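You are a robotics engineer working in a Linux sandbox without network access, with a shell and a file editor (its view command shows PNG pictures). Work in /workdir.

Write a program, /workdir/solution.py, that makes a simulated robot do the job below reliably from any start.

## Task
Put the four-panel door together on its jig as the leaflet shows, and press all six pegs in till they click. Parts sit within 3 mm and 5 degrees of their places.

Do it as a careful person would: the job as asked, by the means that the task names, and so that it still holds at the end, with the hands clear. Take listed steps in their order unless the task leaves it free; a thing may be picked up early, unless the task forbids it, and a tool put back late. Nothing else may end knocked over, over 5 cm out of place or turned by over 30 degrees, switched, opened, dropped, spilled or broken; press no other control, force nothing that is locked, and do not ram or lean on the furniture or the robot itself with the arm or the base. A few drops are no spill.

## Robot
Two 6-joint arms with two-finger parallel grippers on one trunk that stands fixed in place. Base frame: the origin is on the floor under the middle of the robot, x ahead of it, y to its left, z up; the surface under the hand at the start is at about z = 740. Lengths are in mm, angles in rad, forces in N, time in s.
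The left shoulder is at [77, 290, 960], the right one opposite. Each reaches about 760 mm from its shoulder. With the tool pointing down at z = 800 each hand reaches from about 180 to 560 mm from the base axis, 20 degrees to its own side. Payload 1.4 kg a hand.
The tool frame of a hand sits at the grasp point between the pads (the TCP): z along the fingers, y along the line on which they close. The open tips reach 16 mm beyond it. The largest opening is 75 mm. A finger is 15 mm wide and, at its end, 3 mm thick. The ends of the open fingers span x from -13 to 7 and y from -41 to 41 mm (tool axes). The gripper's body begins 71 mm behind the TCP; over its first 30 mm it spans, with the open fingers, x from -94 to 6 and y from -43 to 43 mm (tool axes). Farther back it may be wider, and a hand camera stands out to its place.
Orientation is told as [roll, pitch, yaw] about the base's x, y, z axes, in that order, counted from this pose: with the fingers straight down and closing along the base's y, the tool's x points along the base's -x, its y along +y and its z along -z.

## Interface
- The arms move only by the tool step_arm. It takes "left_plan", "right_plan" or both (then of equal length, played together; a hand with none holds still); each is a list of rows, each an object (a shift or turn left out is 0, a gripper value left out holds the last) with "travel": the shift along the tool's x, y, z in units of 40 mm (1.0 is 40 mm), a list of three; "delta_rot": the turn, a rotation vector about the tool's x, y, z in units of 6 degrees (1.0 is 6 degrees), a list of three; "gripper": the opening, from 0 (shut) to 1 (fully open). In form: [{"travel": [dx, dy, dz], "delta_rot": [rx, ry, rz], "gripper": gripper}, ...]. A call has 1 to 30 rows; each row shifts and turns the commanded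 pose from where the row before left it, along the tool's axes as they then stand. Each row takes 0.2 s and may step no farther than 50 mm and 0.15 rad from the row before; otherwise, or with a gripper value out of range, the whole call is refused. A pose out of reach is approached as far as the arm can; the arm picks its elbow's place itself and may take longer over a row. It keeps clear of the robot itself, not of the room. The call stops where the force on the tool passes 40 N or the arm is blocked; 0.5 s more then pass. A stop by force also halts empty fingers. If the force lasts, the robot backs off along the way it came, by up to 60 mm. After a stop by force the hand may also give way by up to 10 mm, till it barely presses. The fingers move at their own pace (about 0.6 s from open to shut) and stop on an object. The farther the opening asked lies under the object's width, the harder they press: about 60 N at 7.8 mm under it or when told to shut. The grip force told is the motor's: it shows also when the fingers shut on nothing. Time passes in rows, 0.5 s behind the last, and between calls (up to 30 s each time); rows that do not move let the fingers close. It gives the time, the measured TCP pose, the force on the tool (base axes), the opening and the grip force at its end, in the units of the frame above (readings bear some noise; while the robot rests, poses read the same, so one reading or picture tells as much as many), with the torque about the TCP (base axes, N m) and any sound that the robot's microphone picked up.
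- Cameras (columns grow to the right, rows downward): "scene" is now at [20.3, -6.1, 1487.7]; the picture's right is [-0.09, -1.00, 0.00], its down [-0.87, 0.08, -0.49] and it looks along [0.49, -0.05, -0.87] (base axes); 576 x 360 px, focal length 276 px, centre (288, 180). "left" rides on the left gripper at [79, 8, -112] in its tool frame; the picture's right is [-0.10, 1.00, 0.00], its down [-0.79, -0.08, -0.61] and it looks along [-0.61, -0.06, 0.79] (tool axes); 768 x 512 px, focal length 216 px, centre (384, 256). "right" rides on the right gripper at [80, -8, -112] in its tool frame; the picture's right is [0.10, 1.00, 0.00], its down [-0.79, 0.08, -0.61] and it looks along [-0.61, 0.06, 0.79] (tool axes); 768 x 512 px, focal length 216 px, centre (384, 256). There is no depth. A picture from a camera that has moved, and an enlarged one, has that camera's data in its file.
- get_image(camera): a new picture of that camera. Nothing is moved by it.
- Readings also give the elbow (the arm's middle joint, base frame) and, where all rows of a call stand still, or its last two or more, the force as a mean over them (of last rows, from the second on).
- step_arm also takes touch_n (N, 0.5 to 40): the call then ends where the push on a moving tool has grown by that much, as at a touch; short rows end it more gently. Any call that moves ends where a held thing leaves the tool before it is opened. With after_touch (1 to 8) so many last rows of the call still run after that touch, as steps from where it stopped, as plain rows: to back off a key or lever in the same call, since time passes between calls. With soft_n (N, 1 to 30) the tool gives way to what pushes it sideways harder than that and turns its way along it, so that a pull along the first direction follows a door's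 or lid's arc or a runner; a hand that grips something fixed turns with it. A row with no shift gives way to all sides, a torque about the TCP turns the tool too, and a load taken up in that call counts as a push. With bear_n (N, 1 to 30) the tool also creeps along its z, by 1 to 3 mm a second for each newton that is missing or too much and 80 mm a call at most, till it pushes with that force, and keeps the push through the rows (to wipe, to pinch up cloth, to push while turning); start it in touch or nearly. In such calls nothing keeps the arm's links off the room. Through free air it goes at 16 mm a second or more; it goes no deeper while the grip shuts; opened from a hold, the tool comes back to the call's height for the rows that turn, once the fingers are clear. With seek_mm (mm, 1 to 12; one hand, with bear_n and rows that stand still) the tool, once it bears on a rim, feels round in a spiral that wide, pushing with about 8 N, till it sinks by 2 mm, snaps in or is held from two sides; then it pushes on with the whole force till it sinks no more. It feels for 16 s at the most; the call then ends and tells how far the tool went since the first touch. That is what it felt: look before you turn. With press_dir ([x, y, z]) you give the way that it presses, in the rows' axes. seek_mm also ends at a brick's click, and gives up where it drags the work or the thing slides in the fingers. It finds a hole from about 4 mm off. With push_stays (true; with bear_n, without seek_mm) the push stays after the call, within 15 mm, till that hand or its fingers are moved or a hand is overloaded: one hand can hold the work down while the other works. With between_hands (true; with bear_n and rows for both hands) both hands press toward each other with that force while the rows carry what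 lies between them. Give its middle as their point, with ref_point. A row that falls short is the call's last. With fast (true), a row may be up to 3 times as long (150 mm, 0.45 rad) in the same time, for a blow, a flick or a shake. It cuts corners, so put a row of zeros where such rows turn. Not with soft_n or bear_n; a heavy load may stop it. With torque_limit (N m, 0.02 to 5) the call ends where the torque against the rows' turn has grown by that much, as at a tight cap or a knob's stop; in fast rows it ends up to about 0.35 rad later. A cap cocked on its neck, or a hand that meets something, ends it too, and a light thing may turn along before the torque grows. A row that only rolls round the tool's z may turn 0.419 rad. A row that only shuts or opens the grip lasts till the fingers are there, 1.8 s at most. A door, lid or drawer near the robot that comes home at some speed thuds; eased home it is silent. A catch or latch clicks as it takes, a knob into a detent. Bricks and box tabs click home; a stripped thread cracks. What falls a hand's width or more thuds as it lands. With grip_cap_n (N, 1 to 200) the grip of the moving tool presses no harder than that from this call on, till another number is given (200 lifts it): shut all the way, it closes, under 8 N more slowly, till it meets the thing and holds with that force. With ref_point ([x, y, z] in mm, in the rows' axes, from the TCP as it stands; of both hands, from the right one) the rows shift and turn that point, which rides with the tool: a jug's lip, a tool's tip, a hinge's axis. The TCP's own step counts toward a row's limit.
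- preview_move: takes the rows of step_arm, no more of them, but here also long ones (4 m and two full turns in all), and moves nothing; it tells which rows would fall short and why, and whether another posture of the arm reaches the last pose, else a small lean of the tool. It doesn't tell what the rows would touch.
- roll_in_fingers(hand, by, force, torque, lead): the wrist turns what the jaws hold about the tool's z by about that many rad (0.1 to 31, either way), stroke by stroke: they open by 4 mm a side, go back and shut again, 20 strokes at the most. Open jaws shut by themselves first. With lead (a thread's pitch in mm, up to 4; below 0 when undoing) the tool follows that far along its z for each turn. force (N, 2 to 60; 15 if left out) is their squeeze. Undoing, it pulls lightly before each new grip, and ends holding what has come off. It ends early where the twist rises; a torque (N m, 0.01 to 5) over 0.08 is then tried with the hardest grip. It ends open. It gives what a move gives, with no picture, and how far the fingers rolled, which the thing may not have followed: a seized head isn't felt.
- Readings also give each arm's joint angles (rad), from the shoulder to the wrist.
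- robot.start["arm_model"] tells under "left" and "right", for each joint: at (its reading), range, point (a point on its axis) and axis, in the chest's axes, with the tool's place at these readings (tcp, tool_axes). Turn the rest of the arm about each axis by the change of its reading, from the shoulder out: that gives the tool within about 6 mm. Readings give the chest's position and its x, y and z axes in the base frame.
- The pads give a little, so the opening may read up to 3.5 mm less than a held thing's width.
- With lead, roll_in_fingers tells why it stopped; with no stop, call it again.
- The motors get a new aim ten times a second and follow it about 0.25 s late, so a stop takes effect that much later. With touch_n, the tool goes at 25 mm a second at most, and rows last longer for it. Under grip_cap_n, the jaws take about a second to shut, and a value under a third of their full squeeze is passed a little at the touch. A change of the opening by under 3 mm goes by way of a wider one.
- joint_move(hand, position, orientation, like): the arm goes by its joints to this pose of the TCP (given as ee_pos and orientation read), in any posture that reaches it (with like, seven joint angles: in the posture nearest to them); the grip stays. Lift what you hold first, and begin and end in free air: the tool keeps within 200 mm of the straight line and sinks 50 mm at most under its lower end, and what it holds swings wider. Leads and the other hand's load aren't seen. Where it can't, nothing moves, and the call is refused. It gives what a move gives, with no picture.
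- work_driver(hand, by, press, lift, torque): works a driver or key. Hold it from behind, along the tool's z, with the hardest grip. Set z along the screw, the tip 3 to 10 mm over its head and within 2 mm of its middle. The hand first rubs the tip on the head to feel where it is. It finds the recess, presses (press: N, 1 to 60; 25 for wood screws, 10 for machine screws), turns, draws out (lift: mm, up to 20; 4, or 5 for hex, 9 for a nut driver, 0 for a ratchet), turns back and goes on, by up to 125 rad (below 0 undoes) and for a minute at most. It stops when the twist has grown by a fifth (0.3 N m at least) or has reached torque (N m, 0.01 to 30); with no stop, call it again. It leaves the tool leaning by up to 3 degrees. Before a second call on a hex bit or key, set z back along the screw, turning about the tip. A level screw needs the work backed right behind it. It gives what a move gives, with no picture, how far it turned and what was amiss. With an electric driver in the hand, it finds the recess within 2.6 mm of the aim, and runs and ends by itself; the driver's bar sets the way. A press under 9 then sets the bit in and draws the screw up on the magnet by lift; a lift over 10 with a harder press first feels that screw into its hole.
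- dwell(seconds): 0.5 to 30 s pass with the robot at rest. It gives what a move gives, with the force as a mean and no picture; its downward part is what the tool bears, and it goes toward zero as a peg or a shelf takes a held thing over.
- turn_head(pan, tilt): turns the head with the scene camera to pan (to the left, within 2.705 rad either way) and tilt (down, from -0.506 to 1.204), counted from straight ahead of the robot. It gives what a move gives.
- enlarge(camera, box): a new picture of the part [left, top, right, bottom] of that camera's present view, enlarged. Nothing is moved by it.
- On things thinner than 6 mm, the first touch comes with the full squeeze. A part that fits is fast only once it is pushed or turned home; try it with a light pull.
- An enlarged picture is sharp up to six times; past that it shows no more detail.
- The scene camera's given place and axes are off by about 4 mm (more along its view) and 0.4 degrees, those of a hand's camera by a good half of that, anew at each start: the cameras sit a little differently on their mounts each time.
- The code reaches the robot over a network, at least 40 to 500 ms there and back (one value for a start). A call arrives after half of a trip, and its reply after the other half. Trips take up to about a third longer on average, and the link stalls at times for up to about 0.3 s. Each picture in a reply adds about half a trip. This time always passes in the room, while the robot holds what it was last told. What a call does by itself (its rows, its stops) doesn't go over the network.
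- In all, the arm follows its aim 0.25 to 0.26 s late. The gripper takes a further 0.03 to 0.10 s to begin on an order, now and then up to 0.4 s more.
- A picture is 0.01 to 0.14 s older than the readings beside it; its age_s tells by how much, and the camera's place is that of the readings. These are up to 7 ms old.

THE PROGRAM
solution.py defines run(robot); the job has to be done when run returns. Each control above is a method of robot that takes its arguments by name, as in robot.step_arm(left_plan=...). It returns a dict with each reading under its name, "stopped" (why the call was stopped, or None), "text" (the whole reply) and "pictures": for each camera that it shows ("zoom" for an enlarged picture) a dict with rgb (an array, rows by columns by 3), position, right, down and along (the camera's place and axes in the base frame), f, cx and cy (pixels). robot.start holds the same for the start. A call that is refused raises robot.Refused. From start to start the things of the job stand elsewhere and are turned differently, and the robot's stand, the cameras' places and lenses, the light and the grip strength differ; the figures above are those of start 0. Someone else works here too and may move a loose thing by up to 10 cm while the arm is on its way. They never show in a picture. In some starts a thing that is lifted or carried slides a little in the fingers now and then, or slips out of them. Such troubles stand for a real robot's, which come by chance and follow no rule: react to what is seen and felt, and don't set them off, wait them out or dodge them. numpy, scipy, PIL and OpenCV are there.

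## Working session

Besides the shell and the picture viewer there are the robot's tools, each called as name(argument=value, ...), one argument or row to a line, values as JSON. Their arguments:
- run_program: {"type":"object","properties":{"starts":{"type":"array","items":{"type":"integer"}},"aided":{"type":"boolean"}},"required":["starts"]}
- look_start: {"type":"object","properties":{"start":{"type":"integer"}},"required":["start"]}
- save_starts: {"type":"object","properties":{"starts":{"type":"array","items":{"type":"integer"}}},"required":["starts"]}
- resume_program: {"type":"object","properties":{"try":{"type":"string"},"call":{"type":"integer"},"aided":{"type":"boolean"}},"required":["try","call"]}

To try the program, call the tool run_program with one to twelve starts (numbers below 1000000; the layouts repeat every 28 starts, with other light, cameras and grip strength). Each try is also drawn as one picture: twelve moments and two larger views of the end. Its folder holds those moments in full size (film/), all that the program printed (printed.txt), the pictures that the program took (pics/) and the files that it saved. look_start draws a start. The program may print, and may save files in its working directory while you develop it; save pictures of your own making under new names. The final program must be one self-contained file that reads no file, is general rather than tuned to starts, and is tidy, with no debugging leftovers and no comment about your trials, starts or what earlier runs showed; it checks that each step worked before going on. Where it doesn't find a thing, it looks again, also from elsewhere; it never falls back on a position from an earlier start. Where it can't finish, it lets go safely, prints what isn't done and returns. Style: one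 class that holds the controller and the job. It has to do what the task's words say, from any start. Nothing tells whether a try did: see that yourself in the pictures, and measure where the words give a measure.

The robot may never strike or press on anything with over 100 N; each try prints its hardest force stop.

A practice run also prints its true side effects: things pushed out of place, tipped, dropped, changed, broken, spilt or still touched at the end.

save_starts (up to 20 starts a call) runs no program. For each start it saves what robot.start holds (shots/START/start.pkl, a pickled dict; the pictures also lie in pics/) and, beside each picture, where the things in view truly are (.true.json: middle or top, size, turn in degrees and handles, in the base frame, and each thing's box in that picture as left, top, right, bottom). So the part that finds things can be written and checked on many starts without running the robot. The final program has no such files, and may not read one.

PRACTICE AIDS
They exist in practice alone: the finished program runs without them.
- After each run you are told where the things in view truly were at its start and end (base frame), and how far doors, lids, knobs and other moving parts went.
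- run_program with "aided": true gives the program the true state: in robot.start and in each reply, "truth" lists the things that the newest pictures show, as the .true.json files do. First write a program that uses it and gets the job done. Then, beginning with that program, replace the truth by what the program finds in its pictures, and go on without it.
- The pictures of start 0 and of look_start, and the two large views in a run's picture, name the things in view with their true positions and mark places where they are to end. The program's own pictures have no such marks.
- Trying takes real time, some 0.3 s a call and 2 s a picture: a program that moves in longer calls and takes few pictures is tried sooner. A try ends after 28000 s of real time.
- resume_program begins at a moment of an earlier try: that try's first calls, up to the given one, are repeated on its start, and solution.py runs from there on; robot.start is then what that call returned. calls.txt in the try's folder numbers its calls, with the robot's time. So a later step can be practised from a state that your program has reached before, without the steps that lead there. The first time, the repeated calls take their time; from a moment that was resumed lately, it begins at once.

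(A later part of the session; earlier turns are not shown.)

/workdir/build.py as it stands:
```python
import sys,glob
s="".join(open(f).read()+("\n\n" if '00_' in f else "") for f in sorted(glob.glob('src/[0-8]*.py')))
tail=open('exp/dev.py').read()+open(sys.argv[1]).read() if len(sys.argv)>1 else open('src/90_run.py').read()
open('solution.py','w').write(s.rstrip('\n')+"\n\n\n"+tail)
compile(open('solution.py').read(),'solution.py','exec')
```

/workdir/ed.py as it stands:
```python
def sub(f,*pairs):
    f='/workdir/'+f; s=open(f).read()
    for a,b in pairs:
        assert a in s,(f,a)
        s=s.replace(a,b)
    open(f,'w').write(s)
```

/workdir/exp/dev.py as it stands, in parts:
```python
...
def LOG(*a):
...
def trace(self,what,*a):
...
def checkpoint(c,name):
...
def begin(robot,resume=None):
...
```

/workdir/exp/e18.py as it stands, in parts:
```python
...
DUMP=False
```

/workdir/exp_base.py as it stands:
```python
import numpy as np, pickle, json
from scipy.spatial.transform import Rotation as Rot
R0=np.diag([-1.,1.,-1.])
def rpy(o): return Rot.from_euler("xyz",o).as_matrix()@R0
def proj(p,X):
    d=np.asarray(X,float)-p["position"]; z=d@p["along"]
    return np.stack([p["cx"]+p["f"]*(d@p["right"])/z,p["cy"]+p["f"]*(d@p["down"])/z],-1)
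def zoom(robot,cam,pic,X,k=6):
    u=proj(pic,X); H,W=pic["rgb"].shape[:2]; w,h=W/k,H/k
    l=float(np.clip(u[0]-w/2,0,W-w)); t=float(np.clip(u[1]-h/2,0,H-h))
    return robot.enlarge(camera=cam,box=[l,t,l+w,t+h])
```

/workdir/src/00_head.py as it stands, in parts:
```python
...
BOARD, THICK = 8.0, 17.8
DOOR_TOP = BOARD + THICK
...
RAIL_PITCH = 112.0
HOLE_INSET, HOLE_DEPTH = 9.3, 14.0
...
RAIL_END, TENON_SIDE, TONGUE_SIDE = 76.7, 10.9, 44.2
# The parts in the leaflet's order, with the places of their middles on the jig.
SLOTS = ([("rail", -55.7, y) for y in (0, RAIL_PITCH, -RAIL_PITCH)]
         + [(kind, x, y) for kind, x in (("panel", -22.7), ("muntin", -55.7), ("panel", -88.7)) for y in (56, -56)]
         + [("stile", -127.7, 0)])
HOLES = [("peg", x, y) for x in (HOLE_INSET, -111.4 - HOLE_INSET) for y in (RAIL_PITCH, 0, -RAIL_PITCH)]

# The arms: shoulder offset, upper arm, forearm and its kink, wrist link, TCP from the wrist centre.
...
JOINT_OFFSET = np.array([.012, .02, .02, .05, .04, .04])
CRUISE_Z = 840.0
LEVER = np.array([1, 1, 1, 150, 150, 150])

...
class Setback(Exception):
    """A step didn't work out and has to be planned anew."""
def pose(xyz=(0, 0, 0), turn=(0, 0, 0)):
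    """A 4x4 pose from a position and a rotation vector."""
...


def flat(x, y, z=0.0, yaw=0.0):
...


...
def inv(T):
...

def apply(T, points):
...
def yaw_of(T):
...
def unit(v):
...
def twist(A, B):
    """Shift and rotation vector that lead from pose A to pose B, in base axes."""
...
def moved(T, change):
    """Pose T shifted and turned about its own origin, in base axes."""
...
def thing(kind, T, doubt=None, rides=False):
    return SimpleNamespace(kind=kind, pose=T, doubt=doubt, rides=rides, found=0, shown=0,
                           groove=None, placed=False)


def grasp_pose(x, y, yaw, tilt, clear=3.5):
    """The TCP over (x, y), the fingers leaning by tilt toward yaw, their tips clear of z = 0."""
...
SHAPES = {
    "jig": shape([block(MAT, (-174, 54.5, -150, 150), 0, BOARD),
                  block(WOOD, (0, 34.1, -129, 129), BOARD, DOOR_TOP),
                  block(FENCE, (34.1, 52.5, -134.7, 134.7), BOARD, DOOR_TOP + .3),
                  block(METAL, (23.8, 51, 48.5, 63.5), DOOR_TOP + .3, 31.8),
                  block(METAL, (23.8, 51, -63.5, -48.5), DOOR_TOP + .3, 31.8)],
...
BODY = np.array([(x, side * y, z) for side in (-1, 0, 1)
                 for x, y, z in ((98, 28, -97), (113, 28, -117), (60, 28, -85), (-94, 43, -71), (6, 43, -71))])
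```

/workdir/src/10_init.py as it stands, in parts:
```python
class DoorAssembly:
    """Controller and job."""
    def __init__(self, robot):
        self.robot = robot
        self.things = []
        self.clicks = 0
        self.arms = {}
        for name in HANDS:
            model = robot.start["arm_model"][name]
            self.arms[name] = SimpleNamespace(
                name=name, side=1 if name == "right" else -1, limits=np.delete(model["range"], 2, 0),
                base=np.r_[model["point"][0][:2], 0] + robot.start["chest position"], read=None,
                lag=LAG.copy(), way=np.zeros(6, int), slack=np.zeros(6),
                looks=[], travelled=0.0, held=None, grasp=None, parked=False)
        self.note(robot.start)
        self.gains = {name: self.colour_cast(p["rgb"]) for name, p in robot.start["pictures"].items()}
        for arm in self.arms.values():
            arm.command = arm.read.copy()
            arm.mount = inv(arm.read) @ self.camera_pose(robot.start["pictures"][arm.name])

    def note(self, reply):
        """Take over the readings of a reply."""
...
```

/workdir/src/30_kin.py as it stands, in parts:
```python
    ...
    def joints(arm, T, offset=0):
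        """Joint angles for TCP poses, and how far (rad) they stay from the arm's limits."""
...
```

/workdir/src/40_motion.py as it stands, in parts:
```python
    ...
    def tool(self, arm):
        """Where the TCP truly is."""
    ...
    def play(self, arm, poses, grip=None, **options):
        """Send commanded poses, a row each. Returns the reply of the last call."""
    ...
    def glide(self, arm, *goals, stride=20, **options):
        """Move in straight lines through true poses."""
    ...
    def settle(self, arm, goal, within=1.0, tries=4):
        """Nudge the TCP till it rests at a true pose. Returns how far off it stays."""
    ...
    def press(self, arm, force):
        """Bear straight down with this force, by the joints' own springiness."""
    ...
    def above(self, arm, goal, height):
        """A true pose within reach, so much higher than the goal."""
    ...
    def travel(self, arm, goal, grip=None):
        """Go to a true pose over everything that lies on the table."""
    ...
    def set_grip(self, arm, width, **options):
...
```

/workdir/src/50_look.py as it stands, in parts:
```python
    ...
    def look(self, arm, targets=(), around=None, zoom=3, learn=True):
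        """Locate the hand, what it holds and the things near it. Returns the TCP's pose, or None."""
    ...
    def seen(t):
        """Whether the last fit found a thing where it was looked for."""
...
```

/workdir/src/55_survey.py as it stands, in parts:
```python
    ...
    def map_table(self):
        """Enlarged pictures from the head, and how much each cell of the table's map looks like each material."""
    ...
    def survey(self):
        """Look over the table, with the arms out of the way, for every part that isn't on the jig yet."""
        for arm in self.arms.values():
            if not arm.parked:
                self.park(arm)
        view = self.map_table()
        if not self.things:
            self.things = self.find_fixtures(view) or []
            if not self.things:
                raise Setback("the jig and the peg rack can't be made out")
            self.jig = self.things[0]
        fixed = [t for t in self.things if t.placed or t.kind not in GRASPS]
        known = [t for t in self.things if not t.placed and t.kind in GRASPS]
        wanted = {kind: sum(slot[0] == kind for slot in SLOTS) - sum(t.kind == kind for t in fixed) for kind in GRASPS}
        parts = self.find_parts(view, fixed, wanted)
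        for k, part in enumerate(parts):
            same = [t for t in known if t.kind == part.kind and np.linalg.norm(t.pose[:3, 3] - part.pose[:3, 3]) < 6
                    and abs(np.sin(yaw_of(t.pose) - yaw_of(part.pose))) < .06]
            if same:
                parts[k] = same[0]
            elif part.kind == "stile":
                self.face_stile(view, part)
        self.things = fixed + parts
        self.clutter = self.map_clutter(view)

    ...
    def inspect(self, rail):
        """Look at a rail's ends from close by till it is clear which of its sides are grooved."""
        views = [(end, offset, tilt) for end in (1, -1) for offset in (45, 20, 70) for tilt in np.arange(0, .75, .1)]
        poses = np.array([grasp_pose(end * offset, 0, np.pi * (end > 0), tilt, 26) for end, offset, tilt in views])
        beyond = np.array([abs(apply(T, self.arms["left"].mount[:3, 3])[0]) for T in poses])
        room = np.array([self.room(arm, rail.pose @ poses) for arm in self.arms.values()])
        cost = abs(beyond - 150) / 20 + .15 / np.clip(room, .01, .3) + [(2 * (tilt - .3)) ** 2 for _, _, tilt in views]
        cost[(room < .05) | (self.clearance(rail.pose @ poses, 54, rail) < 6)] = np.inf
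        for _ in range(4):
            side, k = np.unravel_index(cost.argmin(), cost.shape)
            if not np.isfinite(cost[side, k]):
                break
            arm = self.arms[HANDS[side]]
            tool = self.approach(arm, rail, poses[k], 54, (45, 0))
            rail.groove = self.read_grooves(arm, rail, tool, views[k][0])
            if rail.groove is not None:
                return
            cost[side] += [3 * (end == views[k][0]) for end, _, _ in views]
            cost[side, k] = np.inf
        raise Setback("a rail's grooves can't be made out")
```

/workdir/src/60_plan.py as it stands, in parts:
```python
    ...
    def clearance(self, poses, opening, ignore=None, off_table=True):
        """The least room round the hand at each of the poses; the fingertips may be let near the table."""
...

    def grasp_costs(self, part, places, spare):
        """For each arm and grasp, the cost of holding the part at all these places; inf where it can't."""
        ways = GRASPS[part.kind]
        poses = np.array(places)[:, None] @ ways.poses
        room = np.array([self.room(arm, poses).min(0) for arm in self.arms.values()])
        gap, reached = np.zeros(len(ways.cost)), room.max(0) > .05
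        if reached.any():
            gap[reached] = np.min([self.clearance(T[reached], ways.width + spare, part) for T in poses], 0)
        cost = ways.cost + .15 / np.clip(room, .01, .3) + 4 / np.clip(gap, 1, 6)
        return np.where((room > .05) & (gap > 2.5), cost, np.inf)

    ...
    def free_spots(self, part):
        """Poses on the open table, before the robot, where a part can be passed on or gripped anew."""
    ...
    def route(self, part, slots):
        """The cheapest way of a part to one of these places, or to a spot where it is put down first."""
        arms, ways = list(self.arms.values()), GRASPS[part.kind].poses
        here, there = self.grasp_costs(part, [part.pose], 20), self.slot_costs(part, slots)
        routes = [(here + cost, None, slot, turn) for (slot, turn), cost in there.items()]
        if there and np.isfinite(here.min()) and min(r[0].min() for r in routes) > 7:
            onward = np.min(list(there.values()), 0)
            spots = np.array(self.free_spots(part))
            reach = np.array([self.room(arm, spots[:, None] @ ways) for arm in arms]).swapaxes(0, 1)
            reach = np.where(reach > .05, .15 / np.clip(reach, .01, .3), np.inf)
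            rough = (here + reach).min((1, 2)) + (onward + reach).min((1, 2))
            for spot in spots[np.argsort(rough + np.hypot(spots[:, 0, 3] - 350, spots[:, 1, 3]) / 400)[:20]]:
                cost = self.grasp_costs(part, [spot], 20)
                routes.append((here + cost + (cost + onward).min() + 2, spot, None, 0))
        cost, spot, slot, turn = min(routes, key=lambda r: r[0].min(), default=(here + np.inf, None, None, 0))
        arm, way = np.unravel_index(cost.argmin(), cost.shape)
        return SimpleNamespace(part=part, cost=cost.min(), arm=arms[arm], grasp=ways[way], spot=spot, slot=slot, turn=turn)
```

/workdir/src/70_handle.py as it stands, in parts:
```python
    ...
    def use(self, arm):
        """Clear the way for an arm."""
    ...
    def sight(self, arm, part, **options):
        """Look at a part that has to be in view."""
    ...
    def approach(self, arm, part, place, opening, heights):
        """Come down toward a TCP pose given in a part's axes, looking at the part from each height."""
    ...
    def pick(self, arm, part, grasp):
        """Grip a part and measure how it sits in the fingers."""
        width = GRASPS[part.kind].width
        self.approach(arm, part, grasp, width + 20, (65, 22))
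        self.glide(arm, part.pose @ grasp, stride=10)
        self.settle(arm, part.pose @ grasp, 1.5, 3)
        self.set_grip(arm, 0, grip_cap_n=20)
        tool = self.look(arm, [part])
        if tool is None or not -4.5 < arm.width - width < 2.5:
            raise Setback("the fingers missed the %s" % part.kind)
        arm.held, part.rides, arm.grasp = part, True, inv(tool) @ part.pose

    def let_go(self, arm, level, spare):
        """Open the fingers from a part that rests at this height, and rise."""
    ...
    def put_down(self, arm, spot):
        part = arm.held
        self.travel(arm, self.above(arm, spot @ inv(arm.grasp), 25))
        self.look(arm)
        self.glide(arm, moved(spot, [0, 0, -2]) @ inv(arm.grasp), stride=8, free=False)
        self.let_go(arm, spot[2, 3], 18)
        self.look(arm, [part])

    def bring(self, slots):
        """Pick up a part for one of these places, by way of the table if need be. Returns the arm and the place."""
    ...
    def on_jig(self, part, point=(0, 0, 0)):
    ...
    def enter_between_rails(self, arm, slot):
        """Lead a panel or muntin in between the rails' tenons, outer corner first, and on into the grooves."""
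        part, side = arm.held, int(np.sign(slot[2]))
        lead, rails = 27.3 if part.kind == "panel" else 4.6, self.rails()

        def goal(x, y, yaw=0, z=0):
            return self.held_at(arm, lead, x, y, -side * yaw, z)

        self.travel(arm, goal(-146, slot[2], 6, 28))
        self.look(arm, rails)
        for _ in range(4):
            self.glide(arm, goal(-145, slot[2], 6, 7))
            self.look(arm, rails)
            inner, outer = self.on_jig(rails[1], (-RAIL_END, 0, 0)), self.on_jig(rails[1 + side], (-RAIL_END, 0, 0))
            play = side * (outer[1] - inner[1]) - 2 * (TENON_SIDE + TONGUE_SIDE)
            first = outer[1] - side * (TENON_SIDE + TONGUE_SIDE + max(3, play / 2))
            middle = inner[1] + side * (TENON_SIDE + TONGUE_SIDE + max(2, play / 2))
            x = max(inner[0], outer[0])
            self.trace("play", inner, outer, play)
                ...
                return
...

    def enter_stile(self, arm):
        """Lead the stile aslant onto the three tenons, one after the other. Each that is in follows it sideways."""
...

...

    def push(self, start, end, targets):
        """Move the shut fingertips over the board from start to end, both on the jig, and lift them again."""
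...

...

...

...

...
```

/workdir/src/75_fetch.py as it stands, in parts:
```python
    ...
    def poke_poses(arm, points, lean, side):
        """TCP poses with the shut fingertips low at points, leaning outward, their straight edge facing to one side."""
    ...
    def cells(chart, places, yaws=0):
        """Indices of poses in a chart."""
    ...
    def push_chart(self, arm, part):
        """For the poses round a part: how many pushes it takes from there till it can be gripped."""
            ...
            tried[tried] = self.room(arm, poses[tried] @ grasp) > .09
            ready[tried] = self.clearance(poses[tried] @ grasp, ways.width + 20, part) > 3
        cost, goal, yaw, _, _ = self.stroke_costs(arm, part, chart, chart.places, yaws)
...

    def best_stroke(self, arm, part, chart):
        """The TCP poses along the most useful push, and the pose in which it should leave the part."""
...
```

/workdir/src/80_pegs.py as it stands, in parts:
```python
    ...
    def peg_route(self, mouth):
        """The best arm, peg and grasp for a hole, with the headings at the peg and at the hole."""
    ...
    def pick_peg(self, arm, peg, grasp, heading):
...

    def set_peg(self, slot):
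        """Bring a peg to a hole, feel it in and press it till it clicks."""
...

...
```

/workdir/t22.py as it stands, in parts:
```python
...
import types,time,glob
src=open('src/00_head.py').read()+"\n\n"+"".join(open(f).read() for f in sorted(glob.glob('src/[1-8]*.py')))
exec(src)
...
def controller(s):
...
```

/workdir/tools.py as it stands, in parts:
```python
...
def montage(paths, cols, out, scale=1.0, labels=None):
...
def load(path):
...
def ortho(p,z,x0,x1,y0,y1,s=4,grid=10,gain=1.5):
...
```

```bash
cd /workdir && cat > t23.py <<'EOF'
from t22 import *
c=controller(11)
a=c.arms['right']; print(a.limits.round(3).tolist(), a.base, c.jig.pose[:3,3])
for lean in np.arange(.6,1.3,.1):
    R=np.arange(650,780,1.); pts=np.stack([60+R,-300+0*R],-1)
    out=[]
    for side in(1,-1):
        q,room=c.joints(a,c.poke_poses(a,pts,lean,side))
        out.append([R[room>m].max() if (room>m).any() else 0 for m in(0,.02,.04,.1)])
    k=np.flatnonzero(room>0).max() if (room>0).any() else 0
    T=c.poke_poses(a,pts[:1],lean,1)[0]
    print(round(lean,2),out,q[k].round(2).tolist(),'body z',(apply(T,BODY)[:,2].min()-740).round(1))
for s in (11,14,23,25):
    c=controller(s); print(s,'jig',c.jig.pose[:2,3])
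    for t in c.things[8:]:
        if not np.isfinite(c.grasp_costs(t,[t.pose],20).min()): print('  ',t.kind,t.pose[:2,3],round(np.degrees(yaw_of(t.pose))),[round(np.linalg.norm(t.pose[:2,3]-a.base[:2])) for a in c.arms.values()])
EOF
python3 t23.py
```

```text
[[-2.583, 3.019], [-1.536, 2.059], [0.035, 3.054], [-1.536, 1.536], [0.035, 3.107], [-2.059, 2.059]] [  60.  -300.2  960.2] [607.  50. 740.]
0.6 [[np.float64(679.0), np.float64(676.0), np.float64(673.0), np.float64(664.0)], [np.float64(679.0), np.float64(676.0), np.float64(673.0), np.float64(664.0)]] [0.08, 1.55, 0.29, 0.7, 1.61, -1.51] body z 53.2
0.7 [[np.float64(699.0), np.float64(696.0), np.float64(693.0), np.float64(684.0)], [np.float64(699.0), np.float64(696.0), np.float64(693.0), np.float64(684.0)]] [0.08, 1.57, 0.3, 0.56, 1.62, -1.51] body z 44.8
0.8 [[np.float64(717.0), np.float64(714.0), np.float64(711.0), np.float64(702.0)], [np.float64(717.0), np.float64(714.0), np.float64(711.0), np.float64(702.0)]] [0.08, 1.62, 0.29, 0.44, 1.63, -1.52] body z 35.9
0.9 [[np.float64(732.0), np.float64(729.0), np.float64(726.0), np.float64(717.0)], [np.float64(732.0), np.float64(729.0), np.float64(726.0), np.float64(717.0)]] [0.08, 1.64, 0.32, 0.29, 1.63, -1.52] body z 26.7
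1.0 [[np.float64(744.0), np.float64(741.0), np.float64(738.0), np.float64(729.0)], [np.float64(744.0), np.float64(741.0), np.float64(738.0), np.float64(729.0)]] [0.08, 1.67, 0.35, 0.13, 1.63, -1.53] body z 17.3
1.1 [[np.float64(753.0), np.float64(750.0), np.float64(747.0), np.float64(738.0)], [np.float64(753.0), np.float64(750.0), np.float64(747.0), np.float64(738.0)]] [0.08, 1.71, 0.35, -0.01, 1.64, -1.54] body z 7.8
1.2 [[np.float64(759.0), np.float64(756.0), np.float64(753.0), np.float64(743.0)], [np.float64(759.0), np.float64(756.0), np.float64(753.0), np.float64(743.0)]] [0.08, 1.78, 0.3, -0.13, 1.64, -1.54] body z -1.8
11 jig [607.  50.]
   rail [697. 386.] 90 [643, 936]
   panel [750. -45.] -32 [771, 736]
   panel [ 662. -333.] 20 [873, 603]
14 jig [607.   0.]
   panel [734. -41.] 10 [755, 722]
23 jig [557.   0.]
   muntin [667.  44.] -148 [659, 698]
   panel [ 644. -448.] -5 [949, 603]
25 jig [557.   0.]
   muntin [ 637. -291.] 164 [826, 577]
   stile [485. 183.] -90 [441, 643]
```

```bash
cd /workdir && cat > t24.py <<'EOF'
from tools import *
ims=[]
for s in (11,14,23,25):
    p=load(f'shots/{s}/pics/000_scene.png'); ims.append(ortho(p,749,380,880,-330,400,1.1,50,1.1))
montage(ims,2,'tmp/m.png',1,[11,14,23,25])
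EOF
python3 t24.py
```

```text
(no output)
```

View /workdir/tmp/m.png

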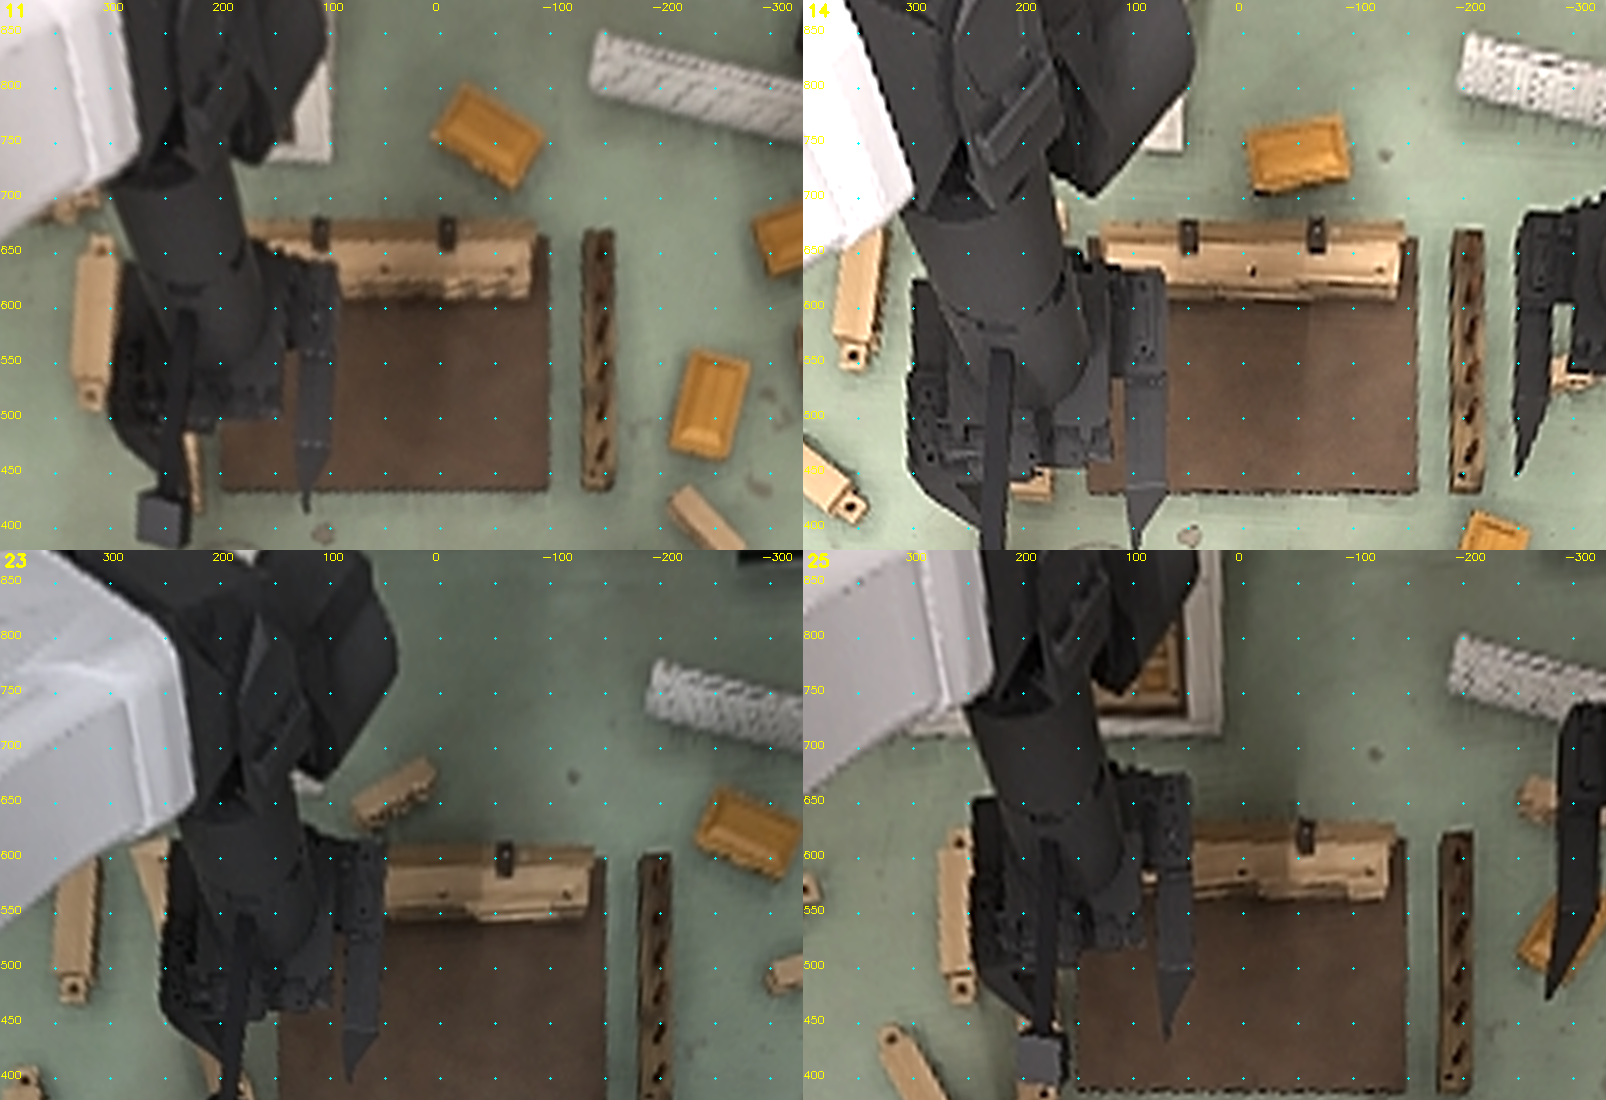

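```bash
cd /workdir && python3 - <<'EOF'
from ed import sub
sub('src/00_head.py',('''SLOTS = ([("rail", -55.7, y) for y in (0, RAIL_PITCH, -RAIL_PITCH)]
         + [(kind, x, y) for kind, x in (("panel", -22.7), ("muntin", -55.7), ("panel", -88.7)) for y in (56, -56)]
         + [("stile", -127.7, 0)])
HOLES = [("peg", x, y) for x in (HOLE_INSET, -111.4 - HOLE_INSET) for y in (RAIL_PITCH, 0, -RAIL_PITCH)]
''','''STAGES = [[(kind, x, y) for y in ys] for kind, x, ys in (
    ("rail", -55.7, (0, RAIL_PITCH, -RAIL_PITCH)), ("panel", -22.7, (56, -56)), ("muntin", -55.7, (56, -56)),
    ("panel", -88.7, (56, -56)), ("stile", -127.7, (0,)))]
SLOTS = sum(STAGES, [])
HOLES = [("peg", x, y) for x in (HOLE_INSET, -111.4 - HOLE_INSET) for y in (RAIL_PITCH, 0, -RAIL_PITCH)]
'''),('groove=None, placed=False)','groove=None, placed=None)'),
('CRUISE_Z = 840.0','CRUISE_Z = 840.0\nSPARE_OPENING = 15'))
sub('src/10_init.py',('self.clicks = 0','self.clicks = self.surveys = 0'))
sub('src/55_survey.py',('''        view = self.map_table()
        if not self.things:''','''        self.note(self.robot.turn_head(pan=.12 * np.sin(2 * self.surveys), tilt=1.0 - .06 * np.sin(1.3 * self.surveys)))
        self.surveys += 1
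        view = self.map_table()
        if not self.things:'''),
('''                parts[k] = same[0]
''','''                parts[k], same[0].groove = same[0], None
'''),('tool = self.approach(arm, rail, poses[k], 54, (45, 0))','tool = self.approach(arm, rail, poses[k], 54, (45, 0))'))
sub('src/60_plan.py',('self.grasp_costs(part, [part.pose], 20)','self.grasp_costs(part, [part.pose])'),('self.grasp_costs(part, [spot], 20)','self.grasp_costs(part, [spot])'),
('def grasp_costs(self, part, places, spare):','def grasp_costs(self, part, places, spare=SPARE_OPENING):'))
sub('src/75_fetch.py',('ways.width + 20','ways.width + SPARE_OPENING'))
sub('src/70_handle.py',('self.grasp_costs(part, [part.pose], 20)','self.grasp_costs(part, [part.pose])'),('width + 20','width + SPARE_OPENING'),
('self.let_go(arm, spot[2, 3], 18)','self.let_go(arm, spot[2, 3], SPARE_OPENING)'),
('def enter_stile(self, arm):','def enter_stile(self, arm, slot):'),
('''        lead, rails = 27.3 if part.kind == "panel" else 4.6, self.rails()
''','''        lead, rails = 27.3 if part.kind == "panel" else 4.6, [self.rails()[k] for k in (1, 1 + side)]
'''),
('''            inner, outer = self.on_jig(rails[1], (-RAIL_END, 0, 0)), self.on_jig(rails[1 + side], (-RAIL_END, 0, 0))
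''','''            inner, outer = (self.on_jig(rail, (-RAIL_END, 0, 0)) for rail in rails)
'''))
s=open('src/70_handle.py').read()
i=s.index("    def push(self")
s=s[:i]+'''    def overlook(self, targets, x=-95, y=0):
        """Look at things on the jig from above a point of it; from elsewhere too if they don't show."""
        ways = [(arm, self.jig.pose @ grasp_pose(x, y, yaw, tilt, 70), abs(yaw) + 2 * abs(tilt - .2) + 3 * arm.parked)
                for arm in self.arms.values() for yaw in (0, -.5, .5) for tilt in (.2, .4, .6)]
        ways.sort(key=lambda way: way[2] + .15 / np.clip(self.room(*way[:2]), 1e-3, .3))
        for arm, goal, _ in ways[:3]:
            self.use(arm)
            self.travel(arm, goal, grip=75)
            if self.look(arm, targets) is not None and all(self.seen(t) for t in targets):
                return
        raise Setback("the door can't be made out")

    def push(self, start, end, targets, missing=None):
        """Move the shut fingertips over the board from start to end, both on the jig, and lift them again.

        With missing, a function that tells how far the work has yet to go, they creep on till it is there.
        """
        start, end = np.array(start, float), np.array(end, float)
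        ahead = unit(end - start)
        ways = [(arm, np.arctan2(ahead[1], ahead[0]) + turn, tilt) for arm in self.arms.values()
                for turn in (np.pi / 2, -np.pi / 2) for tilt in np.arange(-.3, .65, .1)]

        def tips(way, at, z=0):
            T = grasp_pose(0, 0, *way[1:], 4 + z)
            return self.jig.pose @ moved(T, np.r_[at - apply(T, (0, 0, 12))[:2], BOARD])

        def cost(way):
            room = self.room(way[0], np.array([tips(way, start), tips(way, end)])).min()
            gap = self.clearance(tips(way, start)[None], 0)[0]
            return .15 / np.clip(room, 1e-3, .3) + 4 / np.clip(gap, .1, 6) + 4 * (way[2] - .2) ** 2 + 2 * way[0].parked

        way = min(ways, key=cost)
        arm = way[0]
        self.trace("push", arm.name, way[1:], cost(way))
        self.use(arm)
        self.travel(arm, tips(way, start, 22), grip=0)
        self.look(arm, targets)
        self.glide(arm, tips(way, start), stride=10)
        self.glide(arm, tips(way, end), stride=4, free=False)
        for _ in range(10 if missing else 0):
            self.look(arm, targets, learn=False)
            self.trace("creep", end, missing(), *targets)
            if missing() < .4 or not all(self.seen(t) for t in targets):
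                break
            end = end + ahead * np.clip(.7 * missing(), .8, 1.5)
            self.glide(arm, tips(way, end), free=False)
        self.glide(arm, tips(way, end - 12 * ahead), tips(way, end - 12 * ahead, 35), stride=10, free=False)
        return arm

    def seat(self, part):
        """Push a part along the jig till it sits in its place."""
        _, home, y = part.placed
        rear = SHAPES[part.kind].corners[:, 0].max() + 3
        spots = (-90, 90) if part.kind == "stile" else (0,)
        for extra in (8, 12, 16, 22, None):
            backs = [self.on_jig(part, (0, spot, 0)) for spot in spots]
            short = [home - back[0] for back in backs]
            if max(short) < (1 if part.kind in ("stile", "rail") else 2):
                return
            if extra is None:
                raise Setback("the %s doesn't go home" % part.kind)
            x, aside, _ = backs[np.argmax(short)] if min(short) < 1 else self.on_jig(part)
            before = part.pose
            arm = self.push((x - rear - 8, aside), (home - rear + extra, aside), [part])
            for part.pose in (self.jig.pose @ flat(home, y, BOARD), before):
                if self.look(arm, [part] + self.rails()) is not None and self.seen(part):
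                    break
            else:
                self.overlook([part], home, y)
            self.trace("pushed", part, *self.rails())

    def close_rails(self):
        """Push the end rails in against the panels, so that the three tenons stand as the stile's mortises do."""
        rails = self.rails()
        self.overlook(rails)
        for side in (1, -1):
            rail = rails[1 + side]
            splay = side * (self.on_jig(rail, (-RAIL_END, 0, 0)) - self.on_jig(rails[1], (-RAIL_END, 0, 0)))[1] - RAIL_PITCH
            self.trace("splay", side, splay, *rails)
            if splay > 1.5:
                self.push((-98, self.on_jig(rail, (-42, 0, 0))[1] + side * 28), (-98, side * (RAIL_PITCH + 16.6)), [rail])
                self.overlook(rails)

    def square(self, stile):
        """Push the loose stile along itself till the door is square."""
        for _ in range(4):
            self.overlook([stile], -110)
            x, y, _ = self.on_jig(stile)
            self.trace("square", stile)
            if abs(y) < .9:
                return
            side = np.sign(y)
            self.push((x, y + side * 141), (x, y + side * 133), [stile], lambda: side * self.on_jig(stile)[1])
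        if abs(y) > 2:
            raise Setback("the door stays out of square")
'''
open('src/70_handle.py','w').write(s)
open('src/75_fetch.py','a').write('''
    def fetch(self, part):
        """Push a part that can't be gripped where it lies, stroke by stroke, till it can."""
        charts = [(arm, self.push_chart(arm, part)) for arm in self.arms.values()
                  if np.linalg.norm(part.pose[:2, 3] - arm.base[:2]) < 800]
        if not charts:
            raise Setback("the %s lies beyond reach" % part.kind)
        here = np.array(complex(*part.pose[:2, 3])), yaw_of(part.pose)
        arm, chart = min(charts, key=lambda pair: pair[1].steps[self.cells(pair[1], *here)])
        for _ in range(14):
            poses, expected = (inv(part.pose) @ T for T in self.best_stroke(arm, part, chart))
            self.approach(arm, part, poses[0], 0, (60, 28))
            poses, expected = part.pose @ poses, part.pose @ expected
            self.glide(arm, poses[0], stride=8)
            self.glide(arm, *poses[1:], stride=8, free=False)
            back = moved(poses[-1], 8 * unit(poses[0][:3, 3] - poses[-1][:3, 3]))
            self.glide(arm, back, self.above(arm, back, 50), stride=12, free=False)
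            before, change = part.pose, twist(part.pose, expected)
            for share in (1, .7, 1.3, .35, 0):
                part.pose = moved(before, change * share)
                if self.look(arm, [part]) is not None and self.seen(part):
                    break
            else:
                return self.survey()
            self.trace("stroked", share, twist(expected, part.pose)[:2], np.degrees(twist(expected, part.pose)[5]))
            if np.isfinite(self.grasp_costs(part, [part.pose]).min()):
                return
''')
s=open('src/80_pegs.py').read()
i=s.index("    def set_peg(")
s=s[:i]+'''    def mouth(self, hole):
        """The middle of a hole's rim."""
        stile = next(t for t in self.things if t.kind == "stile")
        return apply(*((self.jig.pose, (*hole[1:], DOOR_TOP)) if hole[1] > 0 else (stile.pose, (17 - HOLE_INSET, hole[2], THICK))))

    def set_peg(self, hole):
        """Bring a peg to a hole, feel it in and press it till it clicks."""
        arm, peg, grasp, take, leave = self.peg_route(self.mouth(hole))
        self.trace("peg route", arm.name, peg.pose[:3, 3], grasp[:3, 2], take, leave)
        self.pick_peg(arm, peg, grasp, take)
        stile = [t for t in self.things if t.kind == "stile" and hole[1] < 0]

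        def goal(x, y, z):
            return flat(*self.mouth(hole), leave) @ flat(x, y, z) @ inv(arm.grasp)

        self.travel(arm, goal(0, 0, 20))
        self.sight(arm, peg, around=self.mouth(hole) + (0, 0, 22), zoom=4)
        self.trace("peg grasp", inv(arm.grasp)[:3, 3] - grasp[:3, 3], arm.width)
        clicks = self.clicks
        for x, y in ((0, 0), (0, 0), (2.5, 0), (-2.5, 0), (0, 2), (0, -2), (5, 0), (-5, 0)):
            self.glide(arm, goal(x, y, 5), stride=5, free=False)
            self.look(arm, stile, around=self.mouth(hole))
            self.settle(arm, goal(x, y, 4), 1, 2)
            self.glide(arm, goal(x, y, -HOLE_DEPTH), stride=2.5, free=False)
            self.look(arm, learn=False)
            self.trace("peg at", x, y, peg.pose[:3, 3] - self.mouth(hole), arm.force, *stile)
            if peg.pose[2, 3] < self.mouth(hole)[2] - 3.5:
                break
        else:
            raise Setback("the peg doesn't find its hole")
        for force in (8, 12, 16, 20, 24):
            if self.clicks == clicks:
                self.press(arm, force)
                self.trace("pressed", force, arm.force)
        if self.clicks == clicks:
            self.trace("NO CLICK")
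        self.play(arm, [arm.read])
        self.set_grip(arm, 18)
        peg.pose, peg.rides, peg.placed, arm.held = flat(*self.mouth(hole) - (0, 0, HOLE_DEPTH)), False, hole, None
        self.glide(arm, self.above(arm, self.tool(arm), 25), stride=6, free=False)
        self.look(arm, [peg], around=self.mouth(hole) + (0, 0, 10), zoom=4)
        self.trace("peg left", self.clicks - clicks, peg.pose[:3, 3] - self.mouth(hole))
'''
open('src/80_pegs.py','w').write(s)
open('src/85_job.py','w').write('''
    # ---------------------------------------------------------------- the job

    def release(self, arm):
        """Put down what a hand still holds, or open it where it is, and lift it clear."""
        part = arm.held
        if part and arm.width < 2.5:
            self.things.remove(part)
            part = arm.held = None
        if part is None:
            self.set_grip(arm, min(arm.width + 10, 75))
            return self.glide(arm, self.above(arm, self.tool(arm), 30), stride=10, free=False)
        part.pose = self.tool(arm) @ arm.grasp
        x, y, z = self.on_jig(part)
        if part.kind != "peg" and z < BOARD + 12 and -175 < x < 0 and abs(y) < 150:
            clear = {"rail": -100, "stile": -160, "panel": -171, "muntin": -150}[part.kind]
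            self.glide(arm, moved(self.tool(arm), self.jig.pose[:3, 0] * min(clear - x, 0)), stride=5, free=False)
        spots = np.array(self.free_spots(part))
        cost = .15 / np.clip(self.room(arm, spots @ inv(arm.grasp)), 1e-3, .3) + np.hypot(spots[:, 0, 3] - 350, spots[:, 1, 3]) / 200
        cost += 20 * (self.clearance(spots @ inv(arm.grasp), arm.width + SPARE_OPENING, part, False) < 3)
        self.put_down(arm, spots[cost.argmin()])

    def persist(self, step, *arguments):
        """Do a step. After each setback, free the hands, look over the table anew and try again."""
        for attempt in range(7):
            try:
                if attempt:
                    for arm in self.arms.values():
                        if not arm.parked:
                            self.release(arm)
                    if self.things:
                        self.survey()
                return step(*arguments)
            except Setback as setback:
                self.trace("SETBACK", setback)
                reason = str(setback)
                print("Setback:", reason)
        raise Setback(reason)

    def find_bearings(self, arm):
        """Find out how a hand truly stands, by looks at the jig."""
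        self.use(arm)
        found = 0
        for x, y, height in ((-110, 90, 100), (-150, 150, 70), (-160, 60, 130), (-120, 130, 150), (-140, 100, 60)):
            self.travel(arm, self.jig.pose @ grasp_pose(x, -y * arm.side, 0, .4, height))
            found += self.look(arm) is not None
            if found == 2:
                return
        raise Setback("the %s hand's camera doesn't find the jig" % arm.name)

    def add_part(self, slots):
        """Bring a part to one of these places and lead it in."""
        arm, slot = self.bring(slots)
        part = arm.held
        {"rail": self.enter_rail, "stile": self.enter_stile}.get(part.kind, self.enter_between_rails)(arm, slot)
        part.placed = slot
        if part.kind == "rail":
            self.look(arm, [part])
        return part

    def empty(self, places):
        return [place for place in places if not any(t.placed == place for t in self.things)]

    def assemble(self):
        for arm in self.arms.values():
            self.persist(self.calibrate, arm)
        self.persist(self.survey)
        for arm in self.arms.values():
            self.persist(self.find_bearings, arm)
        for stage in STAGES:
            if stage[0][0] == "stile":
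                self.persist(self.close_rails)
            while self.empty(stage):
                self.trace("=====", stage[0][0])
                self.persist(self.seat, self.persist(self.add_part, self.empty(stage)))
        self.persist(self.square, next(t for t in self.things if t.kind == "stile"))
        for hole in self.empty(HOLES):
            self.trace("=====", hole)
            self.persist(self.set_peg, hole)

    def run(self):
        try:
            self.assemble()
            print("The door is together and pegged.")
        except (Setback, self.robot.Refused) as reason:
            print("Stopped: %s. Not in place: %s." % (reason, ", ".join(place[0] for place in self.empty(SLOTS + HOLES)) or "none"))
        for arm in self.arms.values():
            for step in [self.release] * bool(arm.held) + [self.park] * (not arm.parked):
                try:
                    step(arm)
                except (Setback, self.robot.Refused) as reason:
                    print("The %s hand isn't clear: %s." % (arm.name, reason))
''')
open('exp/full.py','w').write('''_persist=DoorAssembly.persist
def persist(self,step,*a):
    r=_persist(self,step,*a)
    if step.__name__ in("seat","set_peg","find_bearings","square"):
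        self.cp=getattr(self,"cp",0)+1; checkpoint(self,"%02d"%self.cp); LOG("cpu %.0f wall %.0f"%(time.process_time(),time.time()-T0))
    return r
DoorAssembly.persist=persist
T0=time.time()
def run(robot):
    c,res=begin(robot,RESUME)
    c.run()
RESUME=None; DUMP=False
''')
EOF
grep -n "\.remove\|SimpleNamespace(kind" src/*.py; python3 build.py exp/full.py
```

```text
src/00_head.py:128:    return SimpleNamespace(kind=kind, pose=T, doubt=doubt, rides=rides, found=0, shown=0,
src/85_job.py:8:            self.things.remove(part)
```

```bash
cd /workdir && python3 - <<'EOF'
from ed import sub
sub('src/85_job.py',("self.things.remove(part)","self.things = [t for t in self.things if t is not part]"))
EOF
python3 build.py exp/full.py
```

```text
(no output)
```

run_program(
  starts=[34,36,52,54],
)

```text
start 34: the program ran to its end; ended at 1006 s after 581 calls; force stops 0; side effects: none; picture: runs/031_start34/film.png
truly, at the start (base frame, mm): end rail middle [505.0, 265.0, 749.0], turned -89.0 degrees; lock rail middle [524.0, 438.0, 749.0], turned -134.0 degrees; end rail middle [476.0, 336.0, 749.0], turned 88.0 degrees; short muntin middle [311.0, -164.0, 749.0], turned 117.0 degrees; raised panel middle [384.0, -324.0, 749.0], turned -21.0 degrees; raised panel middle [501.0, -329.0, 749.0], turned -10.0 degrees; short muntin middle [505.0, -263.0, 749.0], turned -180.0 degrees; raised panel middle [436.0, -475.0, 749.0], turned 48.0 degrees; raised panel middle [562.0, -454.0, 749.0], turned -143.0 degrees; loose door stile middle [432.0, 208.0, 749.0], turned -180.0 degrees; walnut peg middle [406.0, -194.0, 761.0], turned -90.0 degrees; walnut peg middle [442.0, -194.0, 761.0], turned -90.0 degrees; walnut peg middle [478.0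, -194.0, 761.0], turned -90.0 degrees; walnut peg middle [514.0, -194.0, 761.0], turned -90.0 degrees; walnut peg middle [550.0, -194.0, 761.0], turned -90.0 degrees; door jig middle [497.0, 0.0, 756.0], turned -90.0 degrees
truly, at the end (base frame, mm): end rail middle [500.0, 112.0, 758.0], turned -90.0 degrees; lock rail middle [500.0, 0.0, 758.0], turned -90.0 degrees; end rail middle [500.0, -112.0, 758.0], turned 90.0 degrees; short muntin middle [501.0, 56.0, 758.0], turned 90.0 degrees; raised panel middle [534.0, -56.0, 758.0], turned 90.0 degrees; raised panel middle [534.0, 57.0, 758.0], turned 90.0 degrees; short muntin middle [501.0, -56.0, 758.0], turned -90.0 degrees; raised panel middle [468.0, -56.0, 758.0], turned 90.0 degrees; raised panel middle [469.0, 56.0, 758.0], turned -90.0 degrees; loose door stile middle [428.0, 0.0, 758.0], turned -90.0 degrees; walnut peg middle [565.0, 112.0, 769.0], turned -56.0 degrees; walnut peg middle [435.0, -112.0, 769.0], turned -79.0 degrees; walnut peg middle [435.0, 0.0, 769.0], turned -66.0 degrees; walnut peg middle [435.0, 112.0, 769.0], turned -56.0 degrees; walnut peg middle [565.0, -112.0, 769.0], turned -82.0 degrees; walnut peg middle [565.0, 0.0, 769.0], turned -71.0 degrees
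The door is together and pegged.

start 36: the program ran to its end; ended at 1090 s after 573 calls; force stops 0; side effects: none; picture: runs/031_start36/film.png
truly, at the start (base frame, mm): end rail middle [499.0, 371.0, 749.0], turned -87.0 degrees; lock rail middle [332.0, 586.0, 749.0], turned 135.0 degrees; end rail middle [449.0, 455.0, 749.0], turned -84.0 degrees; short muntin middle [598.0, -324.0, 749.0], turned 37.0 degrees; raised panel middle [216.0, -12.0, 749.0], turned 62.0 degrees; raised panel middle [601.0, -239.0, 749.0], turned -178.0 degrees; short muntin middle [466.0, -177.0, 749.0], turned 170.0 degrees; raised panel middle [324.0, -264.0, 749.0], turned -97.0 degrees; raised panel middle [465.0, -387.0, 749.0], turned -138.0 degrees; loose door stile middle [482.0, 302.0, 749.0], turned 180.0 degrees; walnut peg middle [406.0, -94.0, 761.0], turned -90.0 degrees; walnut peg middle [442.0, -94.0, 761.0], turned -90.0 degrees; walnut peg middle [478.0, -94.0, 761.0], turned -90.0 degrees; walnut peg middle [514.0, -94.0, 761.0], turned -90.0 degrees; walnut peg middle [550.0, -94.0, 761.0], turned -90.0 degrees; walnut peg middle [586.0, -94.0, 761.0], turned -90.0 degrees
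truly, at the end (base frame, mm): end rail middle [501.0, 212.0, 758.0], turned -90.0 degrees; lock rail middle [500.0, 100.0, 758.0], turned 90.0 degrees; end rail middle [500.0, -12.0, 758.0], turned 90.0 degrees; short muntin middle [501.0, 156.0, 758.0], turned 90.0 degrees; raised panel middle [469.0, 156.0, 758.0], turned -90.0 degrees; raised panel middle [468.0, 44.0, 758.0], turned -90.0 degrees; short muntin middle [501.0, 44.0, 758.0], turned -90.0 degrees; raised panel middle [534.0, 44.0, 758.0], turned -90.0 degrees; raised panel middle [534.0, 156.0, 758.0], turned -90.0 degrees; loose door stile middle [429.0, 99.0, 758.0], turned -90.0 degrees; walnut peg middle [565.0, 212.0, 769.0], turned -51.0 degrees; walnut peg middle [565.0, 100.0, 770.0], turned -68.0 degrees; walnut peg middle [436.0, -13.0, 769.0], turned -77.0 degrees; walnut peg middle [436.0, 99.0, 769.0], turned -65.0 degrees; walnut peg middle [435.0, 211.0, 769.0], turned -55.0 degrees; walnut peg middle [565.0, -12.0, 769.0], turned -81.0 degrees
Setback: the panel doesn't go in between the rails
The door is together and pegged.

start 52: the program ran to its end; ended at 907 s after 568 calls; force stops 0; side effects: none; picture: runs/031_start52/film.png
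truly, at the start (base frame, mm): end rail middle [514.0, 267.0, 749.0], turned -89.0 degrees; lock rail middle [571.0, 459.0, 749.0], turned 157.0 degrees; end rail middle [570.0, 321.0, 749.0], turned -93.0 degrees; short muntin middle [436.0, -319.0, 749.0], turned 146.0 degrees; raised panel middle [332.0, -284.0, 749.0], turned -1.0 degrees; raised panel middle [562.0, -293.0, 749.0], turned 6.0 degrees; short muntin middle [424.0, -505.0, 749.0], turned -161.0 degrees; raised panel middle [322.0, -405.0, 749.0], turned 126.0 degrees; raised panel middle [562.0, -382.0, 749.0], turned 170.0 degrees; loose door stile middle [505.0, 199.0, 749.0], turned 179.0 degrees; walnut peg middle [406.0, -194.0, 761.0], turned -90.0 degrees; walnut peg middle [442.0, -194.0, 761.0], turned -90.0 degrees; walnut peg middle [478.0, -194.0, 761.0], turned -90.0 degrees; walnut peg middle [514.0, -194.0, 761.0], turned -90.0 degrees; walnut peg middle [550.0, -194.0, 761.0], turned -90.0 degrees; walnut peg middle [586.0, -194.0, 761.0], turned -90.0 degrees
truly, at the end (base frame, mm): end rail middle [500.0, -114.0, 758.0], turned 91.0 degrees; lock rail middle [500.0, -2.0, 758.0], turned 91.0 degrees; end rail middle [500.0, 110.0, 758.0], turned -89.0 degrees; short muntin middle [501.0, 55.0, 758.0], turned -90.0 degrees; raised panel middle [468.0, 54.0, 758.0], turned 90.0 degrees; raised panel middle [533.0, 55.0, 758.0], turned 90.0 degrees; short muntin middle [501.0, -57.0, 758.0], turned -90.0 degrees; raised panel middle [468.0, -58.0, 758.0], turned -90.0 degrees; raised panel middle [534.0, -57.0, 758.0], turned -90.0 degrees; loose door stile middle [427.0, -3.0, 758.0], turned -90.0 degrees; walnut peg middle [434.0, -115.0, 769.0], turned -80.0 degrees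; walnut peg middle [434.0, -3.0, 769.0], turned -67.0 degrees; walnut peg middle [434.0, 109.0, 769.0], turned -56.0 degrees; walnut peg middle [565.0, -112.0, 769.0], turned -83.0 degrees; walnut peg middle [565.0, 0.0, 769.0], turned -72.0 degrees; walnut peg middle [565.0, 112.0, 769.0], turned -76.0 degrees
Setback: the rail isn't where it was
The door is together and pegged.

start 54: the program ran to its end; ended at 1017 s after 587 calls; force stops 0; side effects: none; picture: runs/031_start54/film.png
truly, at the start (base frame, mm): end rail middle [495.0, 263.0, 749.0], turned -80.0 degrees; lock rail middle [457.0, 486.0, 749.0], turned 85.0 degrees; end rail middle [489.0, 336.0, 749.0], turned -92.0 degrees; short muntin middle [293.0, -271.0, 749.0], turned 9.0 degrees; raised panel middle [464.0, -298.0, 749.0], turned 95.0 degrees; raised panel middle [580.0, -486.0, 749.0], turned 176.0 degrees; short muntin middle [618.0, -246.0, 749.0], turned 29.0 degrees; raised panel middle [424.0, -493.0, 749.0], turned -112.0 degrees; raised panel middle [564.0, -401.0, 749.0], turned -4.0 degrees; loose door stile middle [534.0, 194.0, 749.0], turned -177.0 degrees; walnut peg middle [406.0, -194.0, 761.0], turned -90.0 degrees; walnut peg middle [442.0, -194.0, 761.0], turned -90.0 degrees; walnut peg middle [478.0, -194.0, 761.0], turned -90.0 degrees; walnut peg middle [514.0, -194.0, 761.0], turned -90.0 degrees; walnut peg middle [550.0, -194.0, 761.0], turned -90.0 degrees; walnut peg middle [586.0, -194.0, 761.0], turned -90.0 degrees
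truly, at the end (base frame, mm): end rail middle [500.0, -113.0, 758.0], turned 90.0 degrees; lock rail middle [500.0, -1.0, 758.0], turned 90.0 degrees; end rail middle [500.0, 111.0, 758.0], turned -89.0 degrees; short muntin middle [501.0, 55.0, 758.0], turned 90.0 degrees; raised panel middle [469.0, -57.0, 758.0], turned 90.0 degrees; raised panel middle [469.0, 55.0, 758.0], turned -90.0 degrees; short muntin middle [501.0, -57.0, 758.0], turned 90.0 degrees; raised panel middle [534.0, 56.0, 758.0], turned 90.0 degrees; raised panel middle [534.0, -57.0, 758.0], turned 90.0 degrees; loose door stile middle [427.0, -2.0, 758.0], turned -90.0 degrees; walnut peg middle [565.0, 112.0, 769.0], turned -58.0 degrees; walnut peg middle [434.0, -114.0, 769.0], turned -79.0 degrees; walnut peg middle [434.0, -2.0, 769.0], turned -65.0 degrees; walnut peg middle [434.0, 110.0, 769.0], turned -55.0 degrees; walnut peg middle [565.0, -112.0, 769.0], turned -82.0 degrees; walnut peg middle [565.0, 0.0, 769.0], turned -72.0 degrees
Setback: the muntin doesn't go in between the rails
The door is together and pegged.
```

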